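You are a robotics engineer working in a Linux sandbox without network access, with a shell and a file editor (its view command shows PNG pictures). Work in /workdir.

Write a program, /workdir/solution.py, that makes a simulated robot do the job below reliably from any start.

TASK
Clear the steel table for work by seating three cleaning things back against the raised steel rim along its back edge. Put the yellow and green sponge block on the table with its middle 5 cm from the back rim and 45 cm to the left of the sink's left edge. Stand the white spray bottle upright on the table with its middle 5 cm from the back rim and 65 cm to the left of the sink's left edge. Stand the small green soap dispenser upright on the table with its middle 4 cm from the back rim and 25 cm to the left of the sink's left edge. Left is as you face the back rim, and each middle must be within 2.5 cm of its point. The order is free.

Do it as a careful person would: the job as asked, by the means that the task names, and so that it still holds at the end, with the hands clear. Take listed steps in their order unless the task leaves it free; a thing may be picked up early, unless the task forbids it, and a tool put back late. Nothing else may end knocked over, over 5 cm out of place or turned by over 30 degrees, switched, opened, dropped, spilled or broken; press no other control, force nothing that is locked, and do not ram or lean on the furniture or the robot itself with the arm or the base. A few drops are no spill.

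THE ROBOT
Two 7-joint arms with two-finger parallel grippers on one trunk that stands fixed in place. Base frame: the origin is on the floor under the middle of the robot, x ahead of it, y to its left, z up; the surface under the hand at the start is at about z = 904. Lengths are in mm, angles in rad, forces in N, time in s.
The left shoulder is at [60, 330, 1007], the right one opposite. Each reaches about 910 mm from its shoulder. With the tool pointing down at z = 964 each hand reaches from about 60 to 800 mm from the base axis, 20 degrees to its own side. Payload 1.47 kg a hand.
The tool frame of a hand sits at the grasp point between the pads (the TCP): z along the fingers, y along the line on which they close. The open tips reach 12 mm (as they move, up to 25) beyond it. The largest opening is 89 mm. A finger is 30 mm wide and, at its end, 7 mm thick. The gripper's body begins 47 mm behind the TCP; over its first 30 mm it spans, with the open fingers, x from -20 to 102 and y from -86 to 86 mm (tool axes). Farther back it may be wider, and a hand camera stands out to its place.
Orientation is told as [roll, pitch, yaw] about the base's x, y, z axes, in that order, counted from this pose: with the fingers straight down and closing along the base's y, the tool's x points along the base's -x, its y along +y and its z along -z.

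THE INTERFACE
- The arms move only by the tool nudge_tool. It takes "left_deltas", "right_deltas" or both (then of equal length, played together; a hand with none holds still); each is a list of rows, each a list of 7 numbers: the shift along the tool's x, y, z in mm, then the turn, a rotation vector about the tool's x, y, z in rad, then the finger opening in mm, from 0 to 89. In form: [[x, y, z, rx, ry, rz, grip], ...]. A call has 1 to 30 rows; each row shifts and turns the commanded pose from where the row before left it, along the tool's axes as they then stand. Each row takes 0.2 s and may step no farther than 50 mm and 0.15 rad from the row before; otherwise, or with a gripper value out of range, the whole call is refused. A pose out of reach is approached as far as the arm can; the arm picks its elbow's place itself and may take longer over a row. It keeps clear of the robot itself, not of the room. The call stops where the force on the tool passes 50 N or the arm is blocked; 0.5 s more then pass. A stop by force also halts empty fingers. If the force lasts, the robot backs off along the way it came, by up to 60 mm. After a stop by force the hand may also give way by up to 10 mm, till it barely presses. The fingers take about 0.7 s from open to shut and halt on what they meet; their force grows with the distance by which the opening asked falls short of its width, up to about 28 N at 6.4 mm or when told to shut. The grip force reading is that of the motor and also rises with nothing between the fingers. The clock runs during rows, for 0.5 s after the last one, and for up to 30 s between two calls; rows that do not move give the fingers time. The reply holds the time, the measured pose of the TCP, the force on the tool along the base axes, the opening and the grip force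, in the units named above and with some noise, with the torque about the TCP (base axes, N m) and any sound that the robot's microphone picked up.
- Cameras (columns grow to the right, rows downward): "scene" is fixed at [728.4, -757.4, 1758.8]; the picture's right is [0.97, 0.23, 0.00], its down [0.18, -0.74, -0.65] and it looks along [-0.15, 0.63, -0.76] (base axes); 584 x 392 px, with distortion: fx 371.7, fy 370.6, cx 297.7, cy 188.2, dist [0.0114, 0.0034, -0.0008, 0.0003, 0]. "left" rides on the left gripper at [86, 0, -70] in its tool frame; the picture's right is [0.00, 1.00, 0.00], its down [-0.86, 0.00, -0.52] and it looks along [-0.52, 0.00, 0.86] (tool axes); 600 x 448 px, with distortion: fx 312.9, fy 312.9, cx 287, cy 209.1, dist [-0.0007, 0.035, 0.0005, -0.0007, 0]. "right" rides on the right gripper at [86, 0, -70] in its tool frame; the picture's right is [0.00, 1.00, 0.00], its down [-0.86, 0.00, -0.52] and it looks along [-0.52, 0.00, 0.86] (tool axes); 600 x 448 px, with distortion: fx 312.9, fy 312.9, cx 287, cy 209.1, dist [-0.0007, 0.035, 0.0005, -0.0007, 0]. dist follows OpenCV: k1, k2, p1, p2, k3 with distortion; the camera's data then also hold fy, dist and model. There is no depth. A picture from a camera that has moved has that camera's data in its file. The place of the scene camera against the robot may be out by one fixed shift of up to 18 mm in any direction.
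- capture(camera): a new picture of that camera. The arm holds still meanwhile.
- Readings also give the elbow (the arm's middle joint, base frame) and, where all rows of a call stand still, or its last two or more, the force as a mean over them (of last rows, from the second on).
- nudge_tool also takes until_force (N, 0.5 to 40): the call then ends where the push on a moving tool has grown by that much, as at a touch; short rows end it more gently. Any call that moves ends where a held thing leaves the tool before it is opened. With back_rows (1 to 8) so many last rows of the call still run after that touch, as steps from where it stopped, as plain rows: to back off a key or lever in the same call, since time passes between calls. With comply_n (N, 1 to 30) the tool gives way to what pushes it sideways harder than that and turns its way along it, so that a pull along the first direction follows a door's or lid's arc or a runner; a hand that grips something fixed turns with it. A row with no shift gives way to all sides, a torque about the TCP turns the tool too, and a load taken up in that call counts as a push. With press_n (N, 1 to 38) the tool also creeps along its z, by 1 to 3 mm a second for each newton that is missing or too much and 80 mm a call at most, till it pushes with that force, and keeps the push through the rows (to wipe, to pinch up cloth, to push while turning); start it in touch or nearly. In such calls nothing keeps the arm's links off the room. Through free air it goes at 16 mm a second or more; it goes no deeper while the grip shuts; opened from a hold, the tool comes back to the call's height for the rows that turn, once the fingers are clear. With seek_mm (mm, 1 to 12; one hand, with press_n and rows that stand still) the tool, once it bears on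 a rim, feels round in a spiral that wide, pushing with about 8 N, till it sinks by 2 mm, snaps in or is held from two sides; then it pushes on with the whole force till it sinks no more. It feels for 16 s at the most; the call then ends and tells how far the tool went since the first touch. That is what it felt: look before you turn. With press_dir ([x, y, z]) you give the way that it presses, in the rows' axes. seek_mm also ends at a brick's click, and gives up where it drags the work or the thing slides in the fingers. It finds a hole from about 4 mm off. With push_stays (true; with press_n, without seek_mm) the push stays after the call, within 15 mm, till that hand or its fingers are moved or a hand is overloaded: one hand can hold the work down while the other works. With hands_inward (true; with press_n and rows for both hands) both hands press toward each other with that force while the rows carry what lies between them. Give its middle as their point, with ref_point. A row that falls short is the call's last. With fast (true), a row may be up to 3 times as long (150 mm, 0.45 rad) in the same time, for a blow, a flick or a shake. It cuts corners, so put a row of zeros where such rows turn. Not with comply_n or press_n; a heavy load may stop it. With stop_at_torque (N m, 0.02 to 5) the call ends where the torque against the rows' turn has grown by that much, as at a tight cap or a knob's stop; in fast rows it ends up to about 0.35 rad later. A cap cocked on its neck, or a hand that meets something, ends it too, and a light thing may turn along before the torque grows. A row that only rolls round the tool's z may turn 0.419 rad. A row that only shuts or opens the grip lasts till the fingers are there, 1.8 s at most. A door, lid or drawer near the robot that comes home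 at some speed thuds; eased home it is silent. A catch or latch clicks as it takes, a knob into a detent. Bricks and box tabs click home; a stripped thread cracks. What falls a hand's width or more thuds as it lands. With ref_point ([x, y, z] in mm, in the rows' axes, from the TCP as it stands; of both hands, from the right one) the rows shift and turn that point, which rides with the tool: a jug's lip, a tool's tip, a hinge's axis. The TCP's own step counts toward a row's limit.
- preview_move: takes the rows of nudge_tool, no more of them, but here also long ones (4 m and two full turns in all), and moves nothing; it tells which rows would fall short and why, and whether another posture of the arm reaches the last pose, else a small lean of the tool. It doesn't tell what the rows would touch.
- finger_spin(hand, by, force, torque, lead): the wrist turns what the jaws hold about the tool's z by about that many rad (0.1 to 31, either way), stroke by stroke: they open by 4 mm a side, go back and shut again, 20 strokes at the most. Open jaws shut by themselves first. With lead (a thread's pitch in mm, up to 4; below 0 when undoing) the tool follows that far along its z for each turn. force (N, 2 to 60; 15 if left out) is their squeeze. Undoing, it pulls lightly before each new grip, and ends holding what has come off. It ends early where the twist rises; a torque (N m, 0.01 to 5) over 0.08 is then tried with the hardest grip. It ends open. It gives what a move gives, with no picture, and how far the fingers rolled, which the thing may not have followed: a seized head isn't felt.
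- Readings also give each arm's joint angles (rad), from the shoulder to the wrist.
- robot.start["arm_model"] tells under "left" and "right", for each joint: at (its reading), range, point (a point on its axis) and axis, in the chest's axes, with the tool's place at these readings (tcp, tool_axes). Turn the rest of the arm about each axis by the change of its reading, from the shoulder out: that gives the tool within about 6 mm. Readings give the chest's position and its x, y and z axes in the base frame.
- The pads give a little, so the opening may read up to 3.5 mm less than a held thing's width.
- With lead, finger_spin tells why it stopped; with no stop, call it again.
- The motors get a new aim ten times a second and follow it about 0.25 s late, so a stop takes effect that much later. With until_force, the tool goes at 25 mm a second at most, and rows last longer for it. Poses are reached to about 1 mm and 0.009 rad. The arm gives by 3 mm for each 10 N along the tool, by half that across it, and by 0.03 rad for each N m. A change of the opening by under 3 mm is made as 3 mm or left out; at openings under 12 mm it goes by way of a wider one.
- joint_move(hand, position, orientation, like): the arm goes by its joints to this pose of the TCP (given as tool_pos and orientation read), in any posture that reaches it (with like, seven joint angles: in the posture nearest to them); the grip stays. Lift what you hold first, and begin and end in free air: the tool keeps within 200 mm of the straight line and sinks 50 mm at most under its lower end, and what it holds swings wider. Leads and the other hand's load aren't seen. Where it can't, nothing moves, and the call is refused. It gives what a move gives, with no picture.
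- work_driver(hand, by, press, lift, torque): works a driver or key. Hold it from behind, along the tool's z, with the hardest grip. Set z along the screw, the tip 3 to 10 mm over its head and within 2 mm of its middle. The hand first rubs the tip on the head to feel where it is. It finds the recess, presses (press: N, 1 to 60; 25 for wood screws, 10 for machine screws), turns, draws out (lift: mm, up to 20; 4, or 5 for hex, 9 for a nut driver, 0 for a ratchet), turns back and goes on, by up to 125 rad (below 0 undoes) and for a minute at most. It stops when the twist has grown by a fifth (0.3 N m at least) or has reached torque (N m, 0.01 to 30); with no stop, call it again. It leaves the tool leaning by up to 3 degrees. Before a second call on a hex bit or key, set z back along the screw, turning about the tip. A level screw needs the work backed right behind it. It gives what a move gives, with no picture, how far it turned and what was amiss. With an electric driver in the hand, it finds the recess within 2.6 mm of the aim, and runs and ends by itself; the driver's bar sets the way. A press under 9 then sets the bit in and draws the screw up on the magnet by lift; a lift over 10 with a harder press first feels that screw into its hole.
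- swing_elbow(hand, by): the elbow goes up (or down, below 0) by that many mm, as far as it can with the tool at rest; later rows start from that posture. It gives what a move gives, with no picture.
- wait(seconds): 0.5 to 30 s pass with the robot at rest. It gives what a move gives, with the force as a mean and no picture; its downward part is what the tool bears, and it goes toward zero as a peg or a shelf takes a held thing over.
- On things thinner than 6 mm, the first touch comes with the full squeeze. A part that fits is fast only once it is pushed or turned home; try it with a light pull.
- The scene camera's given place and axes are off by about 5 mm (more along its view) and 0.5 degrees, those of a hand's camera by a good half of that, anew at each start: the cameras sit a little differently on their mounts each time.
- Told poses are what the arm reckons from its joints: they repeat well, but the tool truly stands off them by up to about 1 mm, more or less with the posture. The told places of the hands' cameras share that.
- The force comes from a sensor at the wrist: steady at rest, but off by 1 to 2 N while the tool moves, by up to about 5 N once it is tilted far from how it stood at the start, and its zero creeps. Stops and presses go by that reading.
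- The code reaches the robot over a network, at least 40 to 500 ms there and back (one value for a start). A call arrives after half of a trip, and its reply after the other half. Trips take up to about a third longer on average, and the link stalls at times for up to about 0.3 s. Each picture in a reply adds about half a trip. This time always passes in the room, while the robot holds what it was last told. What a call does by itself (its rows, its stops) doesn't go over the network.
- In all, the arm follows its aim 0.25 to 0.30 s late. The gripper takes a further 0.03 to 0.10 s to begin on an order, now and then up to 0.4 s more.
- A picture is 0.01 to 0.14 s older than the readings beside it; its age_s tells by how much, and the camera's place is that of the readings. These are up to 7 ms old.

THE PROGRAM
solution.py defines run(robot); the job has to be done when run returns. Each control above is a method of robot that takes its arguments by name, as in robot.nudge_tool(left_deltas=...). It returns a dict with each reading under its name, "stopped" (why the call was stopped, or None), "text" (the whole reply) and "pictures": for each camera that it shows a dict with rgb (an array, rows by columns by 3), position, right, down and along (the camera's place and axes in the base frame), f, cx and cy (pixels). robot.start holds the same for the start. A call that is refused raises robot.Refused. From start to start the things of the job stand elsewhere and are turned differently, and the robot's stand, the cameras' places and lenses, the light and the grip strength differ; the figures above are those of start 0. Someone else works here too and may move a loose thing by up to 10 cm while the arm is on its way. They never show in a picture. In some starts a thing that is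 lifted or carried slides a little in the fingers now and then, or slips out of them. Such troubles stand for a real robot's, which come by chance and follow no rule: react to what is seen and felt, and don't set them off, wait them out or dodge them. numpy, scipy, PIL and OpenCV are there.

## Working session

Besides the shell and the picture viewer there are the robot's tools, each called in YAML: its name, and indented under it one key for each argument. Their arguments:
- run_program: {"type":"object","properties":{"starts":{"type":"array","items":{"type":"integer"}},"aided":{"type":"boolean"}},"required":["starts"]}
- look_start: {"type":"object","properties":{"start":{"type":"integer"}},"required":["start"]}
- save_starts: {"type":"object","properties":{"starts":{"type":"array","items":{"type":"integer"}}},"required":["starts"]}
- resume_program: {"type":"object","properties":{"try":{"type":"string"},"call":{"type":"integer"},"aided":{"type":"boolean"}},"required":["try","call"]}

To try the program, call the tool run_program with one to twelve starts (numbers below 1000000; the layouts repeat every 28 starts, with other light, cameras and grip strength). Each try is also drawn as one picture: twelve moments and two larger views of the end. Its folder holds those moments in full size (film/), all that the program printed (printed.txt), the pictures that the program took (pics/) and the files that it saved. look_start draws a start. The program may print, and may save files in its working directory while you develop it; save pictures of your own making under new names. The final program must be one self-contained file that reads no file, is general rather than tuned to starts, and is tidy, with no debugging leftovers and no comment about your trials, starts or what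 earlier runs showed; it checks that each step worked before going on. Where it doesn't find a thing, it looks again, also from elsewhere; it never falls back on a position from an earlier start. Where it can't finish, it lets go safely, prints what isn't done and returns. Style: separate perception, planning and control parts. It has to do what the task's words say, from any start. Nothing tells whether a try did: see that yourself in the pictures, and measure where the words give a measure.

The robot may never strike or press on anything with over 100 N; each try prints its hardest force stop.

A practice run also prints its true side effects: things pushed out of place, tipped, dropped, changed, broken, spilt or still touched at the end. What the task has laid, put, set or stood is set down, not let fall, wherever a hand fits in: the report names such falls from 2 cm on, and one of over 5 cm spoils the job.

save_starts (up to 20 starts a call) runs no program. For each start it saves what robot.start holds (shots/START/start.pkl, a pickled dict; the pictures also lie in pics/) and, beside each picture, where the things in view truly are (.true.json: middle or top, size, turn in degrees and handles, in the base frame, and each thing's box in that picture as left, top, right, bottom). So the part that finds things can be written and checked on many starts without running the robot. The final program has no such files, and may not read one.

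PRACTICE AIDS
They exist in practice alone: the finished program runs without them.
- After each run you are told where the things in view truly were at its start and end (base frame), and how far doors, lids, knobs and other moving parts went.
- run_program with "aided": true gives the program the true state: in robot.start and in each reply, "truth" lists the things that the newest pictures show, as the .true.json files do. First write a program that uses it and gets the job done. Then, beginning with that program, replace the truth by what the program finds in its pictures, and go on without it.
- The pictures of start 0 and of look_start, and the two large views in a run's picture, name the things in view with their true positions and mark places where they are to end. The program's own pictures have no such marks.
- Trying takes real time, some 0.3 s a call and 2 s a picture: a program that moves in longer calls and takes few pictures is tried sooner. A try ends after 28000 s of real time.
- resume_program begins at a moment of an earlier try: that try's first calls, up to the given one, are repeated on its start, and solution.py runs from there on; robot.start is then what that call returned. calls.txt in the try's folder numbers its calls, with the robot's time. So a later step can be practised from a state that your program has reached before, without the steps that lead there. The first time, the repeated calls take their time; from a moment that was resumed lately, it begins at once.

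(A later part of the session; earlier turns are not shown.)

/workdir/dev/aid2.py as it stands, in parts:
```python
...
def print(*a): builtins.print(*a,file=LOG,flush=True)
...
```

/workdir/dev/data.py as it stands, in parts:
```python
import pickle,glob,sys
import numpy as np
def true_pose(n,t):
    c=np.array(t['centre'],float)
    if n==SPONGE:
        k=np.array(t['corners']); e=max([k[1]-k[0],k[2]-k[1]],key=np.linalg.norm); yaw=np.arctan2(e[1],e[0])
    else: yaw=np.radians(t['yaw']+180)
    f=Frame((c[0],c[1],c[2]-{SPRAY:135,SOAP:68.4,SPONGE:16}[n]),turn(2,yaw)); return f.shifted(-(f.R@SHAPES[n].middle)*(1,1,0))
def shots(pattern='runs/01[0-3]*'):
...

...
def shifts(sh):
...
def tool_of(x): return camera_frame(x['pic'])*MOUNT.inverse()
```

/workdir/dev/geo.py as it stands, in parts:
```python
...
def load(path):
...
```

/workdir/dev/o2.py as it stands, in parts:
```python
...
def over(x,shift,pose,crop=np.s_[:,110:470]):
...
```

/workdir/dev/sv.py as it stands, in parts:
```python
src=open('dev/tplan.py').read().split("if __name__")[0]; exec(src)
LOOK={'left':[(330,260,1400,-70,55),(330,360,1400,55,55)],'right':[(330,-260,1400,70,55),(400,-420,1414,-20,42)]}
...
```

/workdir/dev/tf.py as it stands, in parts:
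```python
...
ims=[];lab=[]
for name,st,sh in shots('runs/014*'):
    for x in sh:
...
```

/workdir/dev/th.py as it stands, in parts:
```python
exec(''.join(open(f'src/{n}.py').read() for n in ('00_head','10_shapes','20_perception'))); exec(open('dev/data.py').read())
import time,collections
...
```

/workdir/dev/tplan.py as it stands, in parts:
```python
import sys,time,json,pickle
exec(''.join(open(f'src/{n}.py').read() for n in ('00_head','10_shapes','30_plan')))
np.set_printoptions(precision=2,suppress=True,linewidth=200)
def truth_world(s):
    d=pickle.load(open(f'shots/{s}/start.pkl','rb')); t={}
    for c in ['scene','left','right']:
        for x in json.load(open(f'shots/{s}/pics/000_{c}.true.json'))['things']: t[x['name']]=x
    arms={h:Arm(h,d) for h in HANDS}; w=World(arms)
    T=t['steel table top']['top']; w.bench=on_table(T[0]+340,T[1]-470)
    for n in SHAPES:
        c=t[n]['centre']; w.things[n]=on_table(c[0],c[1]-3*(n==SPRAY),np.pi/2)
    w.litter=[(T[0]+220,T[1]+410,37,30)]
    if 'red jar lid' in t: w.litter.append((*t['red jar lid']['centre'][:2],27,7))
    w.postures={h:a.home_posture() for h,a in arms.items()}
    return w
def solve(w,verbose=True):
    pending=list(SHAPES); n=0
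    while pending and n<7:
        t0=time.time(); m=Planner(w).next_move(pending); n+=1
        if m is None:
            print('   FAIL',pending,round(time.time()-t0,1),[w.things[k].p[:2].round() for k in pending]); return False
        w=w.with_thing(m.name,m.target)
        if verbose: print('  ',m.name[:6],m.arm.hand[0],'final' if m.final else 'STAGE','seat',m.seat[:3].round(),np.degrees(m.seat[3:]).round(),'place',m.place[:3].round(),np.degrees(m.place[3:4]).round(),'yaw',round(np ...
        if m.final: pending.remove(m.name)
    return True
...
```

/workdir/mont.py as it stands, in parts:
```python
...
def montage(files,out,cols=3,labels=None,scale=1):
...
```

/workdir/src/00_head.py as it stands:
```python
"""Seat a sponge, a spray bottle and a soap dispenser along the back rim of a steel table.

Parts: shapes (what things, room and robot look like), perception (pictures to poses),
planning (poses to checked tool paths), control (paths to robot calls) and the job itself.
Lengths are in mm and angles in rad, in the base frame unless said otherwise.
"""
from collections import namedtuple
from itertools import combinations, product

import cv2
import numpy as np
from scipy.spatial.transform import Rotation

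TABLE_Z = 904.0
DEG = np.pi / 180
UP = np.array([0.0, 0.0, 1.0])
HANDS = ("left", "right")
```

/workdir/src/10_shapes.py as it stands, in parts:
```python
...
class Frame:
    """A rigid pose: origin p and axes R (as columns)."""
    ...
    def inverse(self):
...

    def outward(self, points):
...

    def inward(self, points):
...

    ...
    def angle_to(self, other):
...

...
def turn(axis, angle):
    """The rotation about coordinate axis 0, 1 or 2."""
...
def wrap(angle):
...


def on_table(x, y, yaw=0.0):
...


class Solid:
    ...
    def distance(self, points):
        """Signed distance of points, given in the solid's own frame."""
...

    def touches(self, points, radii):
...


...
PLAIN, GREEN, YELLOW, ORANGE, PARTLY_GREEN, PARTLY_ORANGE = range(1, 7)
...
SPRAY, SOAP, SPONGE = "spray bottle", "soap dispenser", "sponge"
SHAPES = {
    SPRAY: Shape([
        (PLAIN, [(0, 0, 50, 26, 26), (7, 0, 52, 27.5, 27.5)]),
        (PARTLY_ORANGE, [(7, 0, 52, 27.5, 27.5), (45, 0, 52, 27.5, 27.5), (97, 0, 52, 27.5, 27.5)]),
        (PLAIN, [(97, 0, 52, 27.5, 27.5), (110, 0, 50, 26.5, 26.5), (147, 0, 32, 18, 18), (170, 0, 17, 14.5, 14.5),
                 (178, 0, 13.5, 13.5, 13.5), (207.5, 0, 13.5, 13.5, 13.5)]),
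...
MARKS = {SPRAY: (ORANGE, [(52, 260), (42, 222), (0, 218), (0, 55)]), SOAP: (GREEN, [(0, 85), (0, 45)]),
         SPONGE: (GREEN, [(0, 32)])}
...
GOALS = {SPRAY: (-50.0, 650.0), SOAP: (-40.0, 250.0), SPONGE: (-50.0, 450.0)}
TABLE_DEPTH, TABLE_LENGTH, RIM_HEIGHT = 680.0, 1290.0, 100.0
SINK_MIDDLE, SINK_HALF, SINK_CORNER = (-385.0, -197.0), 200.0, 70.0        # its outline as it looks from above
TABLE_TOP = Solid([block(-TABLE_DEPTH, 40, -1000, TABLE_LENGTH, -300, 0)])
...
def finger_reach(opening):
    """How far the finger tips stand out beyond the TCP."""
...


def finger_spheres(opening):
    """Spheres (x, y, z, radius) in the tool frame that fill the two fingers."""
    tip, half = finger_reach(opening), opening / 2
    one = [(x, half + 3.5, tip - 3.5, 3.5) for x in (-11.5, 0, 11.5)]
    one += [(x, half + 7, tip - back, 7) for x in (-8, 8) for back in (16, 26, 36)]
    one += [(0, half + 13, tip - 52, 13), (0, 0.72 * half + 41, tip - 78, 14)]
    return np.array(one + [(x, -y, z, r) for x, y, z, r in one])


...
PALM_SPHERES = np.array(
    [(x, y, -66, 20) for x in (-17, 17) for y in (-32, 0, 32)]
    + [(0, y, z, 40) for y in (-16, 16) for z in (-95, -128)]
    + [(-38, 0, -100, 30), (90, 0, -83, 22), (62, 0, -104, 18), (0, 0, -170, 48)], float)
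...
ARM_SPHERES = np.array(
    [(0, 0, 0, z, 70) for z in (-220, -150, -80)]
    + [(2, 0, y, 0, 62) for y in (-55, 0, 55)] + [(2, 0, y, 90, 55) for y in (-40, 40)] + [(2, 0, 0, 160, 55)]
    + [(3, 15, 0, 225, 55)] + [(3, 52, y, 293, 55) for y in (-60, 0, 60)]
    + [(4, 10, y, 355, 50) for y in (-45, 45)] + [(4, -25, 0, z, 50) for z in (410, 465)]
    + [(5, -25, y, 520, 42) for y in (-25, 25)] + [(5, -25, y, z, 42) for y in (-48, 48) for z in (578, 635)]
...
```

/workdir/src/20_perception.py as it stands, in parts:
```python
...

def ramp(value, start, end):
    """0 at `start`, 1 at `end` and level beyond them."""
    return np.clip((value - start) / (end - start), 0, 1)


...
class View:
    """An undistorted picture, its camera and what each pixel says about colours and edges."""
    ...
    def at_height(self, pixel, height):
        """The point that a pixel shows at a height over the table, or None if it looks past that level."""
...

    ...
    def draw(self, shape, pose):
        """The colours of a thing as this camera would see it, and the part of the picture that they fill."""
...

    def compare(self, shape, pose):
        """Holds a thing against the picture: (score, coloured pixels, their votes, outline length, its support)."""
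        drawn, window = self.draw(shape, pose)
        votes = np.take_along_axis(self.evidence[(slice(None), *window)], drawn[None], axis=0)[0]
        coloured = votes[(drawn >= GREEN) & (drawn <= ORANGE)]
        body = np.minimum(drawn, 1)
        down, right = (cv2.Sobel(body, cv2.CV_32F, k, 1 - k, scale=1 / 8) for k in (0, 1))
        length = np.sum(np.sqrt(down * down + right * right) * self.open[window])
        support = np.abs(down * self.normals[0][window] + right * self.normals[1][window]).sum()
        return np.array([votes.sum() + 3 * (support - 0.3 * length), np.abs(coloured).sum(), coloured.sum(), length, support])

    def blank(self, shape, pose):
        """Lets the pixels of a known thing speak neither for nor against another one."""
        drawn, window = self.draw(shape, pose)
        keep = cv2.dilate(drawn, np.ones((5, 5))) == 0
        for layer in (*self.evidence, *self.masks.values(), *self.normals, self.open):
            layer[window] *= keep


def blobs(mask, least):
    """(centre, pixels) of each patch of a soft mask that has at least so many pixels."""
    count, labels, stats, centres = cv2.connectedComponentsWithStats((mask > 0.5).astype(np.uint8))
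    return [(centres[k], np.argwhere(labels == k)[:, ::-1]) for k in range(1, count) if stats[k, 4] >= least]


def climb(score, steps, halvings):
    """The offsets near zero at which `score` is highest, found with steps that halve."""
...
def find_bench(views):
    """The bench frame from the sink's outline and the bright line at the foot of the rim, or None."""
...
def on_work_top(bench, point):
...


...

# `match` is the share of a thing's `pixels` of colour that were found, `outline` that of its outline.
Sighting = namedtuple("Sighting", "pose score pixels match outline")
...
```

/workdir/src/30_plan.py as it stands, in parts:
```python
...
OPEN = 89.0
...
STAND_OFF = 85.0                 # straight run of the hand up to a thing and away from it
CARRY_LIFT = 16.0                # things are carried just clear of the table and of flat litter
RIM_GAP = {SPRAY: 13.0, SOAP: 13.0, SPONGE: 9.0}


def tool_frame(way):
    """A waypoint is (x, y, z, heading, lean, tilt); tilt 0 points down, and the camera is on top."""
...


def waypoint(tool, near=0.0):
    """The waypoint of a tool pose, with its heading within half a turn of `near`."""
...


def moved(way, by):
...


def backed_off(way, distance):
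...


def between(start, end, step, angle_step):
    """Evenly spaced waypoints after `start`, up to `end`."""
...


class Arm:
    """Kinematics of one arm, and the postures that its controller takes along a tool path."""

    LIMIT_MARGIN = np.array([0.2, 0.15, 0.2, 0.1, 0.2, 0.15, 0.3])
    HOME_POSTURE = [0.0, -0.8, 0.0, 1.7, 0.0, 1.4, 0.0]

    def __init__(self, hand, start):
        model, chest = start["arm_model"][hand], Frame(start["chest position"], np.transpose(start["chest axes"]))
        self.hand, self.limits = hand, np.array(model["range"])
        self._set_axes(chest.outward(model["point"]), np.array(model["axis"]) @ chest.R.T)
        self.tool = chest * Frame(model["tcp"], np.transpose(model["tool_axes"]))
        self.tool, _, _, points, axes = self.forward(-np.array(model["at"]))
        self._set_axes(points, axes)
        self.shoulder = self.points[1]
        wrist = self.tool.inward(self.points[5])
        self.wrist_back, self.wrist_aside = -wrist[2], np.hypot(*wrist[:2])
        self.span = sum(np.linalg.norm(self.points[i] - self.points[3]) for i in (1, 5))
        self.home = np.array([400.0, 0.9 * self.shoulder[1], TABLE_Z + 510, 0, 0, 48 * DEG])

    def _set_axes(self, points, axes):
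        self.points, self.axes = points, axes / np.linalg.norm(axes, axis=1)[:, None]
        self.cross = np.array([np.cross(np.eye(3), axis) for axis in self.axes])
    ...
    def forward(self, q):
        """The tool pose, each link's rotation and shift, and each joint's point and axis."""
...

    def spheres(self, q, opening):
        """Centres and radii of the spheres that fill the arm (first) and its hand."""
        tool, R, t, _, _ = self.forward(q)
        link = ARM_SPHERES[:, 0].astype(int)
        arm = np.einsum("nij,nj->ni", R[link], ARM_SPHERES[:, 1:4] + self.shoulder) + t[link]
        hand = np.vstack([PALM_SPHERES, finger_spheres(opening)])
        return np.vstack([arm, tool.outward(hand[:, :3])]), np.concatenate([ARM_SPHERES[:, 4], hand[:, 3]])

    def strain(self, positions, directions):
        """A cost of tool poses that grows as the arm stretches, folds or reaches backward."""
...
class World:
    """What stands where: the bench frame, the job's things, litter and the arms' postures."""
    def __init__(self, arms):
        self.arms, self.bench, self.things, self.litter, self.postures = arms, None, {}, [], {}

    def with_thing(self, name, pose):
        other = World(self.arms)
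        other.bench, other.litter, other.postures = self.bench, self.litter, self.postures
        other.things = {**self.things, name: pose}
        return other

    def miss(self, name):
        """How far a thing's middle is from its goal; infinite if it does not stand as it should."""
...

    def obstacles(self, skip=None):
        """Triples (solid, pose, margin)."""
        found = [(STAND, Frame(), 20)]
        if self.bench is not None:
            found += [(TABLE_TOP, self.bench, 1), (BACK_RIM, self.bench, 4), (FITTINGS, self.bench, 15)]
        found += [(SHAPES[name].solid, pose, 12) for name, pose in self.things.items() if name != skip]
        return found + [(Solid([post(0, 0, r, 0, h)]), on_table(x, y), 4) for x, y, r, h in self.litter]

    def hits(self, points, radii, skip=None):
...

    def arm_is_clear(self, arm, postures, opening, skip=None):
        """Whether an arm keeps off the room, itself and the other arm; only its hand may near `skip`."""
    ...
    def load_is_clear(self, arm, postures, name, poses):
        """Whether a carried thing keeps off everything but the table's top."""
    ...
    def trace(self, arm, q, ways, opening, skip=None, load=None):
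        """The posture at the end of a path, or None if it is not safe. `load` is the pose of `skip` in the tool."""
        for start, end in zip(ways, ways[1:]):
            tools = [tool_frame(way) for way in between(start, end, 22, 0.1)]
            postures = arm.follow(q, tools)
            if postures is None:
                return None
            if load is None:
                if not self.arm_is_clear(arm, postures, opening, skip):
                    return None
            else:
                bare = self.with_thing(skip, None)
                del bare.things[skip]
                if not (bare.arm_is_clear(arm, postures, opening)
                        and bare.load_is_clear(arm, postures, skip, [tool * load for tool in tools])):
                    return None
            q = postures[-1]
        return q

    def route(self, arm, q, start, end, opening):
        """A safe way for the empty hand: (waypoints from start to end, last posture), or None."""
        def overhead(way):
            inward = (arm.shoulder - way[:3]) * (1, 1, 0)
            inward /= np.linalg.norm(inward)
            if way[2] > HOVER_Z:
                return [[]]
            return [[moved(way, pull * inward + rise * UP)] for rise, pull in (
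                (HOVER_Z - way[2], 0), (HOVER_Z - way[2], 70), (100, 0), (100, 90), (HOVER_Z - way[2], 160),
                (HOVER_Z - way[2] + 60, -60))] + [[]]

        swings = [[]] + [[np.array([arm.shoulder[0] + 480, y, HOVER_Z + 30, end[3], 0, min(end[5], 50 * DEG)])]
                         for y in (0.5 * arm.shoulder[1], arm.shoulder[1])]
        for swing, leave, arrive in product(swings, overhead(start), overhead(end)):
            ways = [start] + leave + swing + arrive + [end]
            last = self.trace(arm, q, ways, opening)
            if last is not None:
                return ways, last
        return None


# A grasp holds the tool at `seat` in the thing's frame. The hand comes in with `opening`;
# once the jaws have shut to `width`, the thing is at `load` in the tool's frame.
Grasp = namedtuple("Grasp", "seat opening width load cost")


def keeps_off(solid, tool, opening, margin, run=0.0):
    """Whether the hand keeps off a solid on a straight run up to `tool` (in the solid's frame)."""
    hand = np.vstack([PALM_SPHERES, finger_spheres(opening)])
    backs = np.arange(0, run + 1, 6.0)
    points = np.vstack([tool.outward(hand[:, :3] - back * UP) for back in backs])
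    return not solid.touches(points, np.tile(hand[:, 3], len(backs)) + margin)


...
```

```bash
cd /workdir && python - <<'E'
s=open('src/30_plan.py').read()
s=s.replace('''CARRY_LIFT = 16.0                # things are carried just clear of the table and of flat litter
RIM_GAP = {SPRAY: 13.0, SOAP: 13.0, SPONGE: 9.0}
''','''LIFT = {SPRAY: 28.0, SOAP: 26.0, SPONGE: 18.0}     # things are carried low, so that one that slips has not far to go
RIM_GAP = 10.0                   # least distance from the rim at which a thing is set down
''')
s=s.replace('''    def with_thing(self, name, pose):
        other = World(self.arms)
        other.bench, other.litter, other.postures = self.bench, self.litter, self.postures
        other.things = {**self.things, name: pose}
        return other
''','''    def with_thing(self, name, pose):
        """A copy in which a thing stands at another pose, or nowhere (None)."""
        other = copy(self)
        other.things = {key: value for key, value in {**self.things, name: pose}.items() if value is not None}
        return other
''')
s=s.replace('''            if load is None:
                if not self.arm_is_clear(arm, postures, opening, skip):
                    return None
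            else:
                bare = self.with_thing(skip, None)
                del bare.things[skip]
                if not (bare.arm_is_clear(arm, postures, opening)
                        and bare.load_is_clear(arm, postures, skip, [tool * load for tool in tools])):
                    return None
            q = postures[-1]
''','''            if not world.arm_is_clear(arm, postures, opening, skip):
                return None
            if load is not None and not world.load_is_clear(arm, postures, skip, [tool * load for tool in tools]):
                return None
            q = postures[-1]
''').replace('''        for start, end in zip(ways, ways[1:]):
            tools = [tool_frame(way) for way in between(start, end, 22, 0.1)]''','''        world = self if load is None else self.with_thing(skip, None)
        for start, end in zip(ways, ways[1:]):
            tools = [tool_frame(way) for way in between(start, end, 22, 0.1)]''')
s=s.replace('''            last = self.trace(arm, q, ways, opening)
            if last is not None:
                return ways, last
        return None
''','''            last = self.trace(arm, q, ways, opening)
            if last is not None:
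                return ways, last
        return None

    def first_route(self, arm, tool):
        """A way home for a hand that points down: up, round about its own axis, and home. None if it is not safe."""
        for near in (np.pi, -np.pi, 0.0):
            start = waypoint(tool, near)
            raised = moved(start, max(TABLE_Z + 325 - start[2], 0) * UP)
            ways = [start, raised, raised * (1, 1, 1, 0, 0, 0), arm.home]
            if self.trace(arm, self.postures[arm.hand], ways, OPEN) is not None:
                return ways
        return None
''')
s=s.replace('''        self.home = np.array([400.0, 0.9 * self.shoulder[1], TABLE_Z + 510, 0, 0, 48 * DEG])
''','''        self.home = np.array([400.0, 0.9 * self.shoulder[1], TABLE_Z + 510, 0, 0, 48 * DEG])
        self.lookouts = [np.array([x, y, TABLE_Z + 500, heading * DEG, 0, tilt * DEG])
                         for x, y, heading, tilt in self.LOOKOUTS[hand]]
''').replace('''    HOME_POSTURE = [0.0, -0.8, 0.0, 1.7, 0.0, 1.4, 0.0]
''','''    HOME_POSTURE = [0.0, -0.8, 0.0, 1.7, 0.0, 1.4, 0.0]
    LOOKOUTS = {"left": [(330, 260, -70, 55), (330, 360, 55, 55)], "right": [(330, -260, 70, 55), (400, -420, -20, 42)]}
''')
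a=s.index("# A grasp holds the tool at `seat`")
s=s[:a]+'''# A grasp holds the tool at `seat` in the thing's frame. The hand comes in with `opening` and leaves with
# `release`; once the jaws have shut to `width`, the thing is at `load` in the tool's frame.
Grasp = namedtuple("Grasp", "seat opening width release load cost")


def hand_spheres(tool, opening):
    """Centres and radii of the spheres that fill a hand."""
    hand = np.vstack([PALM_SPHERES, finger_spheres(opening)])
    return tool.outward(hand[:, :3]), hand[:, 3]


def keeps_off(solid, tool, opening, run=0.0):
    """Whether the hand keeps off a solid on a straight run up to `tool` (in the solid's frame)."""
    spheres = (hand_spheres(tool * Frame(-back * UP), opening) for back in np.arange(0, run + 1, 6.0))
    return not any(solid.touches(centres, radii + 4) for centres, radii in spheres)


def neck_grasps(name, height, tilts):
    """Grasps from the side on a bottle's neck and collar, clear of its trigger or pump."""
    shape, grasps = SHAPES[name], []
    for heading, (tilt, cost) in product(np.arange(-120, 121, 10) * DEG, tilts):
        seat = tool_frame(backed_off(np.array([0, 0, height, heading, 0, tilt * DEG]), 11))
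        if keeps_off(shape.solid, seat, 66, STAND_OFF) and all(keeps_off(shape.head, seat, g) for g in (31, 43, 55)):
            grasps.append(Grasp(seat, 66.0, 31.0, 56.0, seat.inverse(), cost))
    return grasps


def sponge_grasps():
    """Grasps across the sponge's width; skewed or leaning ones reach farther but cost more."""
    grasps = []
    for side, tilt, back, skew, lean in product((0, np.pi), (10, 25, 38, 48, 56, 62), (0, 16),
                                                (0, -10, 10, -18, 18), (0, -10, 10)):
        if lean and (not back or not skew):
            continue
        way = np.array([0, 0, 0, side, lean * DEG, tilt * DEG])
        tips = [(x, y * (g / 2 + 7), finger_reach(g)) for x in (-15, 15) for y in (-1, 1) for g in (OPEN, 50)]
        way[2] = 4 - tool_frame(way).outward(tips)[:, 2].min()
        way[0] = -np.cos(side) * (back + 8 * np.sin(tilt * DEG))
        held = tool_frame(way)
        seat = Frame(R=turn(2, skew * DEG)) * held
        cost = back / 25 + (skew / 11) ** 2 + 0.5 * abs(lean) + max(tilt - 50, 0) / 12
        grasps.append(Grasp(seat, OPEN, 46.0, 72.0, held.inverse(), cost))
    return grasps


GRASPS = {
    SPRAY: neck_grasps(SPRAY, 195, [(80, 0), (70, 0.5), (90, 0.4), (60, 1.5)]),
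    SOAP: neck_grasps(SOAP, 127, [(70, 0), (60, 0.4), (78, 0.3), (50, 1.0)]),
    SPONGE: sponge_grasps(),
}


@cache
def tool_axes(name, held):
    """The tool's positions and directions in a thing's frame, for each grasp before or after the jaws shut."""
    tools = [grasp.load.inverse() if held else grasp.seat for grasp in GRASPS[name]]
    return np.array([tool.p for tool in tools]), np.array([tool.R[:, 2] for tool in tools])


def strains(arm, name, pose, held=False):
    """An arm's strain for each grasp of a thing at a pose."""
    positions, directions = tool_axes(name, held)
    return arm.strain(pose.outward(positions), directions @ pose.R.T)


def likeness(directions, direction):
    return np.exp(-np.sum((directions - direction) ** 2, axis=-1) / 0.3 ** 2)


# A move: the arm goes by `reach` to the stand-off of `seat`, takes the thing there,
# follows `carry` and sets it down at `place`, where its pose is `target`.
Move = namedtuple("Move", "name arm grasp reach seat carry place target")


class Planner:
    """Finds the next pick-and-place: arm, grasp, way across the table and place."""

    def __init__(self, world):
        self.world, self.picks = world, {}

    def goal_pose(self, name, yaw, spare=0.0):
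        """The pose at the goal, drawn back as far as the thing needs to clear the rim, and that distance."""
        shape, R = SHAPES[name], turn(2, yaw)
        foot = (shape.hull[shape.hull[:, 2] < RIM_HEIGHT] - shape.middle) @ R.T
        x, y = GOALS[name]
        back = max(x + foot[:, 0].max() + RIM_GAP, spare)
        return self.world.bench * Frame((np.array([x - back, y, 0]) - R @ shape.middle) * (1, 1, 0), R), back

    def goal_targets(self, name):
        """Pairs (cost, pose): near the point and flat against the rim is best."""
        targets = []
        for yaw in np.arange(0, 360, 10) * DEG:
            pose, back = self.goal_pose(name, yaw)
            askew = abs(np.cos(yaw)) * (name != SPONGE)
            if back < 13:
                targets.append(((back / 7) ** 2 + 2 * askew, pose))
            if back < 4:
                targets.append((2 + 2 * askew, self.goal_pose(name, yaw, 8)[0]))
        return targets

    def is_free(self, name, target):
        points = target.outward(SHAPES[name].hull[SHAPES[name].hull[:, 2] > 3])
        return not self.world.hits(points, np.zeros(len(points)), name)

    def pick(self, name, arm, grasp):
        """(reach, seat, posture at the seat) from the arm's home, or None."""
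        world, pose = self.world, self.world.things[name]
        seat = waypoint(pose * grasp.seat, arm.bearing(pose.p))
        before = backed_off(seat, STAND_OFF)
        if any(world.hits(*hand_spheres(tool_frame(way), grasp.opening), name) for way in (seat, before)):
            return None
        found = world.route(arm, world.postures[arm.hand], arm.home, before, grasp.opening)
        q = found and world.trace(arm, found[1], [before, seat], grasp.opening, name)
        return None if q is None else (found[0], seat, q)

    def carries(self, name, seat, place):
        """Ways from seat to place, each with the drop that it must allow: low round things, and last over low things."""
        bench = self.world.bench
        spots = [bench.outward((x, y, 0)) for x in (-110, -220, -330, -440, -550) for y in range(100, 1000, 110)]
        for lift, drop in ((LIFT[name], LIFT[name] - 4), (LIFT[name], 0), (46.0, 0)):
            start, end = moved(seat, lift * UP), moved(place, lift * UP)
            last = moved(end, -45 * bench.R[:, 0])
            yield [start, last, end], drop
            yield [start, np.r_[start[:3], last[3:]], last, end], drop
            yield [start, np.r_[last[:3], start[3:]], last, end], drop
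            lengths = [np.linalg.norm((s - start[:3])[:2]) + np.linalg.norm((s - last[:3])[:2]) for s in spots]
            for index, share in product(np.argsort(lengths)[:14], (0.5, 0.0, 1.0)):
                via = start + share * (last - start)
                via[:2] = spots[index][:2]
                yield [start, via, last, end], drop

    def carry(self, name, arm, q, seat, place, grasp):
        """A safe way for the held thing from seat to place from which the hand can leave, or None."""
        world, hull, away = self.world, SHAPES[name].hull[::3], backed_off(place, STAND_OFF)
        after = world.with_thing(name, tool_frame(place) * grasp.load)

        def passes(ways, drop):
            tools = [tool_frame(way) for a, b in zip(ways, ways[1:]) for way in between(a, b, 25, 0.2)]
            points = np.vstack([(tool * grasp.load).outward(hull) for tool in tools]) - drop * UP
            return not world.hits(points, np.full(len(points), 2.0), name)

        for ways in islice((ways for ways, drop in self.carries(name, seat, place) if passes(ways, drop)), 8):
            end = world.trace(arm, q, [seat] + ways + [place], grasp.width, name, grasp.load)
            end = None if end is None else after.trace(arm, end, [place, away], grasp.release, name)
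            if end is not None and after.route(arm, end, away, arm.home, grasp.release):
                return ways
        return None

    def move(self, name, targets, tries):
        """The cheapest safe move of a thing to one of the targets, or None. What is like a failed try goes last."""
        world, pose, arms = self.world, self.world.things[name], list(self.world.arms.values())
        targets = [(cost, target) for cost, target in targets if self.is_free(name, target)]
        if not targets:
            return None
        own, picking = np.array([grasp.cost for grasp in GRASPS[name]]), tool_axes(name, False)[1]
        placing = np.array([picking @ target.R.T for _, target in targets])
        costs = np.array([[own + strains(arm, name, pose) + strains(arm, name, target, held=True) + cost
                           + 0.4 * pose.angle_to(target) for cost, target in targets] for arm in arms])
        while tries > 0 and np.isfinite(costs.min()):
            side, spot, index = np.unravel_index(costs.argmin(), costs.shape)
            arm, target, grasp, key = arms[side], targets[spot][1], GRASPS[name][index], (name, side, index)
            costs[side, spot, index], tool = np.inf, target * grasp.load.inverse()
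            if world.hits(*hand_spheres(tool, grasp.release), name):
                continue
            tries -= 1
            if key not in self.picks:
                self.picks[key] = self.pick(name, arm, grasp)
            if self.picks[key] is None:
                costs[side] += likeness(picking, picking[index])
                costs[side, :, index] = np.inf
                continue
            reach, seat, q = self.picks[key]
            place = waypoint(tool, arm.bearing(target.p))
            carry = self.carry(name, arm, q, seat, place, grasp)
            if carry is not None:
                return Move(name, arm, grasp, reach, seat, carry, place, target)
            costs[side] += likeness(picking, picking[index]) * (0.3 + likeness(placing, placing[spot, index]))
        return None

    def direct(self, name, tries):
        return self.move(name, self.goal_targets(name), tries)

    def parking_spots(self, name):
        """Free poses on the table, easy to reach from the thing's place and toward its goal; best first, and varied."""
        world, pose, arms = self.world, self.world.things[name], self.world.arms.values()
        own, goals = np.array([grasp.cost for grasp in GRASPS[name]]), self.goal_targets(name)
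        first = {arm: own + strains(arm, name, pose) for arm in arms}
        second = {arm: own + np.min([cost + strains(arm, name, goal, held=True) for cost, goal in goals], axis=0)
                  for arm in arms}
        others, ranked, spots = [other.p for key, other in world.things.items() if key != name], [], []
        for x, y, yaw in product((-200, -290, -380, -470), range(130, 900, 90), np.arange(0, 360, 30) * DEG):
            spot = world.bench * Frame((x, y, 0), turn(2, yaw))
            there = {arm: strains(arm, name, spot) for arm in arms}
            cost = sum(min(np.min(step[arm] + there[arm]) for arm in arms) for step in (first, second))
            if np.isfinite(cost) and all(np.linalg.norm(spot.p - p) > 170 for p in others) and self.is_free(name, spot):
                ranked.append((cost + np.linalg.norm(spot.p - pose.p) / 250 + 0.4 * pose.angle_to(spot), spot))
        for _, spot in sorted(ranked, key=lambda row: row[0]):
            if all(np.linalg.norm(spot.p - other.p) > 130 or spot.angle_to(other) > 1.0 for other in [pose, *spots]):
                spots.append(spot)
        return spots

    def next_move(self, pending):
        """The move to make now: a thing to its goal, the tallest first, or else to a spot that opens such a move."""
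        for tries, name in product((10, 40), pending):
            move = self.direct(name, tries)
            if move:
                return move
        spots = {name: self.parking_spots(name) for name in pending}
        for rank, name in product(range(20), pending):
            move = rank < len(spots[name]) and self.move(name, [(0.0, spots[name][rank])], 8)
            if move and any(Planner(self.world.with_thing(name, move.target)).direct(other, 8) for other in pending):
                return move
        return None
'''
s=s.replace('''    def spheres(self, q, opening):
        """Centres and radii of the spheres that fill the arm (first) and its hand."""
        tool, R, t, _, _ = self.forward(q)
        link = ARM_SPHERES[:, 0].astype(int)
        arm = np.einsum("nij,nj->ni", R[link], ARM_SPHERES[:, 1:4] + self.shoulder) + t[link]
        hand = np.vstack([PALM_SPHERES, finger_spheres(opening)])
        return np.vstack([arm, tool.outward(hand[:, :3])]), np.concatenate([ARM_SPHERES[:, 4], hand[:, 3]])
''','''    def bearing(self, point):
        return np.arctan2(*(point - self.shoulder)[1::-1])

    def spheres(self, q, opening):
        """Centres and radii of the spheres that fill the arm (first) and its hand."""
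        tool, R, t, _, _ = self.forward(q)
        link = ARM_SPHERES[:, 0].astype(int)
        arm = np.einsum("nij,nj->ni", R[link], ARM_SPHERES[:, 1:4] + self.shoulder) + t[link]
        centres, radii = hand_spheres(tool, opening)
        return np.vstack([arm, centres]), np.concatenate([ARM_SPHERES[:, 4], radii])
''')
a=s.index("def hand_spheres("); b=s.index("def keeps_off(")
blk=s[a:b]; s=s[:a]+s[b:]
s=s.replace("class Arm:",blk+"class Arm:")
open('src/30_plan.py','w').write(s)
h=open('src/00_head.py').read()
h=h.replace("from itertools import combinations, product","from copy import copy\nfrom functools import cache\nfrom itertools import islice, product")
open('src/00_head.py','w').write(h)
h=open('src/10_shapes.py').read()
h=h.replace("def finger_spheres(opening):","@cache\ndef finger_spheres(opening):")
open('src/10_shapes.py','w').write(h)
t=open('dev/tplan.py').read()
a=t.index("def solve(")
t=t[:a]+'''def displace(w,seed):
    rng=np.random.default_rng(seed); n=list(SHAPES)[seed%3]
    while True:
        a=rng.uniform(0,2*np.pi); r=rng.uniform(50,100); P=w.things[n]
        Q=on_table(P.p[0]+r*np.cos(a),P.p[1]+r*np.sin(a),P.yaw+rng.uniform(-25,25)*DEG); b=w.bench.inward(Q.p)
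        if -630<b[0]<-55 and b[1]>55 and Planner(w).is_free(n,Q): return w.with_thing(n,Q)
def solve(w,verbose=True,label=''):
    n=0; out=[]; T=time.time()
    while n<8:
        pending=[k for k in SHAPES if w.miss(k)>18]
        if not pending: break
        t0=time.time(); m=Planner(w).next_move(pending); n+=1
        if m is None:
            out.append('FAIL %s'%[(k[:3],w.things[k].p[:2].round().tolist(),round(w.things[k].yaw/DEG)) for k in pending]); break
        w=w.with_thing(m.name,m.target); ms=w.miss(m.name)
        out.append('%s%s%s%s%s'%(m.name[:3],m.arm.hand[0].upper(),'*' if ms>18 else round(ms),'^' if m.carry[0][2]-m.seat[2]>40 else '','(c%.0f)'%m.grasp.cost if m.grasp.cost>2 else ''))
        if verbose: print('  ',m.name[:6],m.arm.hand[0],'seat',m.seat[:3].round(),np.degrees(m.seat[3:]).round(),'place',m.place[:3].round(),np.degrees(m.place[3:4]).round(),'yaw',round(np.degrees(m.target.yaw)),'via',len(m.reach),len(m.carry),'lift',round(m.carry[0][2]-m.seat[2]),'miss %.0f'%ms,'cost %.1f'%m.grasp.cost,'t %.1f'%(time.time()-t0))
    print(label,*out,'%.0fs'%(time.time()-T),flush=True)
if __name__=='__main__':
    for a in sys.argv[1:]:
        s,*k=map(int,a.split(':')); w=truth_world(s)
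        solve(displace(w,k[0]+3*s) if k else w,len(sys.argv)==2,a)
'''
open('dev/tplan.py','w').write(t)
E
export OMP_NUM_THREADS=1; (timeout 550 python dev/tplan.py $(seq 0 2 27) > v/p1.txt 2>&1 & timeout 550 python dev/tplan.py $(seq 1 2 27) > v/p2.txt 2>&1; wait); cat v/p1.txt v/p2.txt | sort -n
```

```text
0 sprL0 soaR0 spoR5 0s
1 soaR0 spoR6 sprR3 9s
2 sprL0 spoL11(c4) soaR0 3s
3 sprL0 soaR0 spoR6 0s
4 sprL0 soaR0 spoR5 0s
5 sprL0 soaR0 spoR5 1s
6 sprL0 soaR0 spoL5 2s
7 sprL0 soaR0 spoL5 0s
8 sprL0 soaR0 spoR6 0s
9 soaR0 spoR5 sprR0 10s
10 sprL0 soaR0 spoR5 1s
11 sprL0 soaR0 spoR6 0s
12 sprL1 soaR4 spoR5 0s
13 sprL0 soaR0 spoL5 0s
14 sprL1 soaL0 spoL5 2s
15 sprL1 soaR0 spoR5 2s
16 sprL0 soaR2 spoR6 1s
17 sprL0 soaR0 spoR6 0s
18 sprL0 soaR0 spoR5 1s
19 sprL3 soaL0 spoL5 1s
20 sprL0 soaR4 spoR6 2s
21 sprL0 soaR4 spoR6 1s
22 sprL0 soaR2 spoR5 1s
23 sprR0 soaR0 spoR6 1s
24 sprL0 soaR0 spoR6 0s
25 sprL0 soaR0 spoL5 1s
26 soaR2 spoL6 sprL0 7s
27 sprR0 soaR0 spoR6 0s
```

```bash
cd /workdir && export OMP_NUM_THREADS=1; A=$(for s in $(seq 0 2 27); do for k in 0 1 2 300 301 302; do echo $s:$k; done; done); B=$(for s in $(seq 1 2 27); do for k in 0 1 2 300 301 302; do echo $s:$k; done; done); (timeout 560 python dev/tplan.py $A > v/p1.txt 2>&1 & timeout 560 python dev/tplan.py $B > v/p2.txt 2>&1; wait); cat v/p1.txt v/p2.txt | wc -l;  cat v/p1.txt v/p2.txt | grep -E 'FAIL|\*|\^|\(c|[0-9][0-9]s|Error' | sort -n
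```

```text
168
2:0 sprL0 spoL11(c4) soaR0 4s
2:1 sprL0 spoL5(c4) soaR0 4s
2:300 sprL0 spoL11(c4) soaR0 4s
2:301 sprL0 spoL5(c4) soaR0 4s
6:302 sprL0 spoL5(c3) soaR0 5s
9:1 soaR0 spoR5 sprR0 10s
9:2 soaR0 spoR5 sprR0 10s
9:301 soaR0 spoR5 sprR0 10s
15:0 soaR0 spoR9 sprR* sprL0 10s
15:300 soaR0 spoL9(c2) sprR* sprL0 11s
22:1 sprL0 FAIL [('soa', [499.0, -140.0], 87), ('spo', [428.0, -172.0], 90)] 10s
25:301 sprL0 soaR0^ spoL5 1s
26:300 soaR2 spoL6 sprR0 10s
```

```bash
cd /workdir && python - <<'E'
s=open('src/30_plan.py').read()
s=s.replace('''        self.arms, self.bench, self.things, self.litter, self.postures = arms, None, {}, [], {}
''','''        self.arms, self.bench, self.things, self.litter, self.postures = arms, None, {}, [], {}
        self.berth = 12.0        # how far the arm keeps off the job's things
''').replace("(SHAPES[name].solid, pose, 12) for","(SHAPES[name].solid, pose, self.berth) for")
s+='''

def plan_move(world, pending):
    """The next move or None; only where things stand too close for any other does the arm come nearer to them."""
    tight = copy(world)
    tight.berth = 4.0
    return Planner(world).next_move(pending) or Planner(tight).next_move(pending)
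'''
open('src/30_plan.py','w').write(s)
t=open('dev/tplan.py').read().replace("Planner(w).next_move(pending)","plan_move(w,pending)"); open('dev/tplan.py','w').write(t)

s=open('src/20_perception.py').read()
a=s.index("# `match` is the share")
s=s[:a]+'''# `fit` is the share of a thing's colours and outline that the views show where they should; `extent` is how
# many pixels of these are in sight.
Sighting = namedtuple("Sighting", "pose score fit extent")


def weigh(name, views, pose):
    """How well a pose explains the views; one in which the thing is hidden counts only a little against it."""
    rows = np.array([view.compare(SHAPES[name], pose) for view in views])
    score, found, extent = np.where(rows[:, 0] < 0, 0.3, 1.0) @ rows
    return Sighting(pose, score, found / max(extent, 1), extent)


def is_sure(name, sighting):
    return sighting.extent > 700 and sighting.fit > LEAST_FIT[name]


def fit_standing(name, views, pose, step=8.0):
    """The best sighting of a thing that stands on the table near a pose."""
    def at(change):
        return on_table(*(pose.p[:2] + turn(2, bearing)[:2, :2] @ change[:2]), pose.yaw + change[2])

    bearing = np.arctan2(*(pose.p - views[0].camera.p)[1::-1])
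    return weigh(name, views, at(climb(lambda d: weigh(name, views, at(d)).score, (step, step, 1.5 * step * DEG), 4)))


def search(name, views, bench):
    """Sightings of a standing thing anywhere on the table, best first, grown from patches of its colours."""
    colour, marks = MARKS[name]
    guesses = {}
    for view in views:
        for (centre, _), (ahead, height) in product(blobs(view.masks[colour], 8), marks):
            point = view.at_height(centre, height)
            for yaw in range(0, 360, 30) if point is not None else ():
                pose = on_table(*point[:2], yaw * DEG) * Frame((-ahead, 0, 0))
                if on_work_top(bench, pose.p):
                    guesses[(*(pose.p[:2] / 10).round(), yaw)] = pose
    ranked, tried = sorted((weigh(name, views, pose) for pose in guesses.values()), key=lambda s: -s.score), []
    for guess in ranked:
        if len(tried) < 6 and all(np.linalg.norm(guess.pose.p - pose.p) > 40 or guess.pose.angle_to(pose) > 1.2
                                  for pose in tried):
            tried.append(guess.pose)
    return sorted((fit_standing(name, views, pose) for pose in tried), key=lambda s: -s.score)


def apart_from(views, things, name):
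    """The views without the other things."""
    for other, pose in things.items():
        if other != name:
            views = [view.without(SHAPES[other], pose) for view in views]
    return views


def find_things(views, bench):
    """The poses of the things that the views show for sure. The sponge goes first: its green would mislead."""
    things = {}
    for name in (SPONGE, SOAP, SPRAY):
        sightings = [s for s in search(name, apart_from(views, things, name), bench) if is_sure(name, s)]
        if sightings:
            things[name] = sightings[0].pose
    return things


def track(name, views, things, bench):
    """Where the views show a thing now, at or near its known pose; None if they don't show it for sure."""
    views, known = apart_from(views, things, name), things[name]
    sighting = fit_standing(name, views, known, 5.0)
    if is_sure(name, sighting) and np.linalg.norm(sighting.pose.p - known.p) < 10:
        return sighting.pose
    near = [s for s in [sighting, *search(name, views, bench)]
            if is_sure(name, s) and np.linalg.norm(s.pose.p - known.p) < 200]
    return max(near, key=lambda s: s.score).pose if near else None


def fit_held(name, view, tool, load):
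    """The sighting, in the tool's frame, of a held thing that may have slid or swung since it was at `load`."""
    def at(change):
        return Frame((change[0], 0, change[1]), turn(1, change[2])) * load * Frame(R=turn(2, change[3]))

    def score(change):
        return view.compare(SHAPES[name], tool * at(change))[0] - 1.5 * np.sum((change / (3, 3, DEG, 2 * DEG)) ** 2)

    starts = [np.array([-drop, 0, swing * DEG, 0]) for drop, swing in ((0, 0), (12, 0), (12, -8), (12, 8))]
    best = at(max((start + climb(lambda d: score(start + d), (4, 4, 3 * DEG, 6 * DEG), 3) for start in starts), key=score))
    return weigh(name, [view], tool * best)._replace(pose=best)
'''
a=s.index("    def compare(self, shape, pose):"); b=s.index("def blobs(")
s=s[:a]+'''    def compare(self, shape, pose):
        """Holds a thing against the picture: (score, pixels of its colours and outline found, and in sight)."""
        drawn, window = self.draw(shape, pose)
        votes = np.take_along_axis(self.evidence[(slice(None), *window)], drawn[None], axis=0)[0]
        coloured = votes[(drawn >= GREEN) & (drawn <= ORANGE)]
        body = np.minimum(drawn, 1)
        down, right = (cv2.Sobel(body, cv2.CV_32F, k, 1 - k, scale=OUTLINE_WEIGHT / 8) for k in (0, 1))
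        outline = np.sum(np.sqrt(down * down + right * right) * self.open[window])
        edges = np.abs(down * self.normals[0][window] + right * self.normals[1][window]).sum()
        return np.array([votes.sum() + edges - 0.3 * outline, coloured[coloured > 0].sum() + edges,
                         np.abs(coloured).sum() + outline])

    def without(self, shape, pose):
        """A copy in which the pixels of a known thing speak neither for nor against another one."""
        drawn, window = self.draw(shape, pose)
        keep, other = np.ones(self.open.shape, np.float32), copy(self)
        keep[window] = cv2.dilate(drawn, np.ones((5, 5))) == 0
        other.evidence, other.normals, other.open = self.evidence * keep, self.normals * keep, self.open * keep
        other.masks = {colour: mask * keep for colour, mask in self.masks.items()}
        return other


'''+s[b:]
s=s.replace('''def ramp(value, start, end):''','''OUTLINE_WEIGHT = 3.0                                # of a pixel of outline against one of colour
LEAST_FIT = {SPRAY: 0.56, SOAP: 0.68, SPONGE: 0.78}


def ramp(value, start, end):''',1)
open('src/20_perception.py','w').write(s)
E
cat > dev/tp2.py <<'E'
exec(''.join(open(f'src/{n}.py').read() for n in ('00_head','10_shapes','20_perception'))); exec(open('dev/data.py').read())
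import time
np.set_printoptions(precision=1,suppress=True,linewidth=200)
for name,st,sh in shots(sys.argv[1] if len(sys.argv)>1 else 'runs/014*'):
    sh=[x for x in sh if x['tag'] in ('home','look0','look1')]
    if not sh: continue
    truth=sh[-1]['truth']; T=truth['steel table top']['top']; O=np.array([T[0]+340,T[1]-470,904.]); C=shifts(sh)
    t0=time.time(); V=[View(x['pic'],C[x['cam']]) for x in sh]
    b=find_bench(V); t1=time.time()
    line='%-8s %s'%(name[4:],None if b is None else '%s %.1f'%((b.p-O)[:2],b.yaw/DEG)); th={}
    for n in (SPONGE,SOAP,SPRAY):
        P=true_pose(n,truth[n]); S=search(n,apart_from(V,th,n),b); k=1+(n==SPONGE); s=S[0]; th[n]=s.pose
        line+=' | %s %s %d f%.2f e%d'%(n[:3],(s.pose.p-P.p)[:2].round(),wrap((s.pose.yaw-P.yaw)*k)/DEG/k,s.fit,s.extent)+''.join(' (f%.2f e%d)'%(s.fit,s.extent) for s in sorted([s for s in S if np.linalg.norm(s.pose.p-P.p)>30 and s.extent>300],key=lambda s:-s.fit)[:1])
    print(line.replace('array',''),'%.0f %.0f'%(t1-t0,time.time()-t1))
E
export OMP_NUM_THREADS=1; python dev/tplan.py 22:1 & python dev/tp2.py; wait
```

```text
   spray  l seat [ 484.   68. 1101.] [30.  0. 80.] place [ 868.  105. 1101.] [10.] yaw 70 via 4 3 lift 28 miss 0 cost 0.0 t 0.2
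   soap d r seat [ 495. -149. 1035.] [67.  0. 70.] place [ 880. -297. 1035.] [40.] yaw 60 via 3 3 lift 26 miss 2 cost 0.0 t 11.2
   sponge r seat [ 428. -178.  934.] [90.  0. 48.] place [869. -90. 934.] [-0.] yaw 0 via 3 3 lift 18 miss 5 cost 0.0 t 0.4
22:1 sprL0 soaR2 spoR5 12s
start0   [2.3 5. ] 0.0 | spo [1. 2.] 0 f0.96 e10136 (f0.51 e5434) | soa [0. 1.] 0 f0.87 e5537 | spr [-0.  1.] 0 f0.74 e5326 (f0.39 e2761) 2 4
start12  [3.  2.8] 0.0 | spo [1. 2.] 0 f0.96 e3667 (f0.57 e5457) | soa [1. 1.] 1 f0.87 e5646 | spr [-0. -1.] 0 f0.84 e3790 (f0.46 e1294) 2 2
start14  [-1.4  4.2] 0.0 | spo [2. 3.] 0 f0.94 e6864 (f0.60 e5147) | soa [-1.  3.] -1 f0.86 e4280 | spr [-2.  2.] 1 f0.79 e1713 (f0.52 e1473) 2 3
start18  [1. 5.] 0.0 | spo [ 1. -2.] 0 f0.95 e8843 (f0.52 e5243) | soa [-1. -1.] -1 f0.84 e4740 | spr [ 0. -3.] 0 f0.74 e3470 (f0.50 e2057) 2 3
start19  [2.1 1.5] 0.0 | spo [2. 1.] 0 f0.94 e7350 (f0.62 e5870) | soa [ 1. -1.] 0 f0.85 e5080 | spr [-2.  0.] 0 f0.80 e1626 (f0.47 e1664) 2 2
start22  [2.  6.5] 0.0 | spo [1. 2.] 0 f0.96 e8955 (f0.57 e8273) | soa [0. 2.] 1 f0.86 e7196 (f0.20 e939) | spr [1. 2.] 0 f0.78 e5265 (f0.48 e1216) 2 4
start23  [0.  8.2] 0.0 | spo [2. 1.] 0 f0.95 e9558 (f0.53 e7956) | soa [0. 1.] 1 f0.81 e7216 | spr [1. 2.] 0 f0.82 e3733 (f0.47 e2076) 2 3
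start24  [2.1 6.5] 0.0 | spo [1. 1.] 0 f0.94 e9269 (f0.56 e6825) | soa [-0.  3.] -1 f0.83 e8443 | spr [0. 3.] 0 f0.77 e7584 (f0.42 e2815) 2 5
start3   [2.4 0. ] 0.0 | spo [ 3. -3.] 0 f0.95 e7610 (f0.59 e10187) | soa [ 1. -2.] -1 f0.88 e7605 (f0.44 e737) | spr [1. 1.] 0 f0.79 e2981 (f0.44 e1813) 2 3
start6   [0.3 4.2] 0.0 | spo [ 1. -2.] 0 f0.95 e10679 (f0.58 e3597) | soa [-1. -1.] 0 f0.84 e3035 | spr [ 0. -2.] 0 f0.84 e2451 (f0.53 e1762) 2 3
start8   [-2.1  7.2] 0.0 | spo [-1.  0.] 0 f0.96 e6865 (f0.61 e5150) | soa [-1.  1.] 0 f0.89 e5435 | spr [-0. -1.] 0 f0.80 e6730 (f0.45 e6597) 2 4
```

```bash
cd /workdir && sed -i 's/(-385.0, -197.0), 200.0/(-385.0, -192.5), 200.0/' src/10_shapes.py && sed -i 's/LEAST_FIT = {SPRAY: 0.56/LEAST_FIT = {SPRAY: 0.6/' src/20_perception.py && cat > dev/o3.py <<'E'
exec(open('dev/o2.py').read().split("if __name__")[0])
for r,n in [('012_start13',SOAP),('012_start11',SOAP),('012_start12',SOAP),('013_start20',SOAP),('013_start15',SPONGE)]:
  for name,st,sh in shots('runs/'+r):
    S=shifts(sh)
    for x in sh:
        tag=x['tag'].split(' ')[0]
        if n not in x['tag']: continue
        if tag=='entry': load=tool_of(x).inverse()*true_pose(n,x['truth'][n])
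        if tag in('gripped','lifted','held'):
            s=fit_held(n,View(x['pic'],S[x['cam']],2),tool_of(x),load); load=s.pose
            ims.append(over(x,S[x['cam']],tool_of(x)*load)); lab.append(name[9:]+tag+' %.2f'%s.fit)
montage([ims[3*(k%5)+k//5] for k in range(15)],'v/a.png',5,[lab[3*(k%5)+k//5] for k in range(15)])
E
python dev/o3.py soa
```

```text
Traceback (most recent call last):
  File "/workdir/dev/o3.py", line 12, in <module>
    montage([ims[3*(k%5)+k//5] for k in range(15)],'v/a.png',5,[lab[3*(k%5)+k//5] for k in range(15)])
             ~~~^^^^^^^^^^^^^^
IndexError: list index out of range
```

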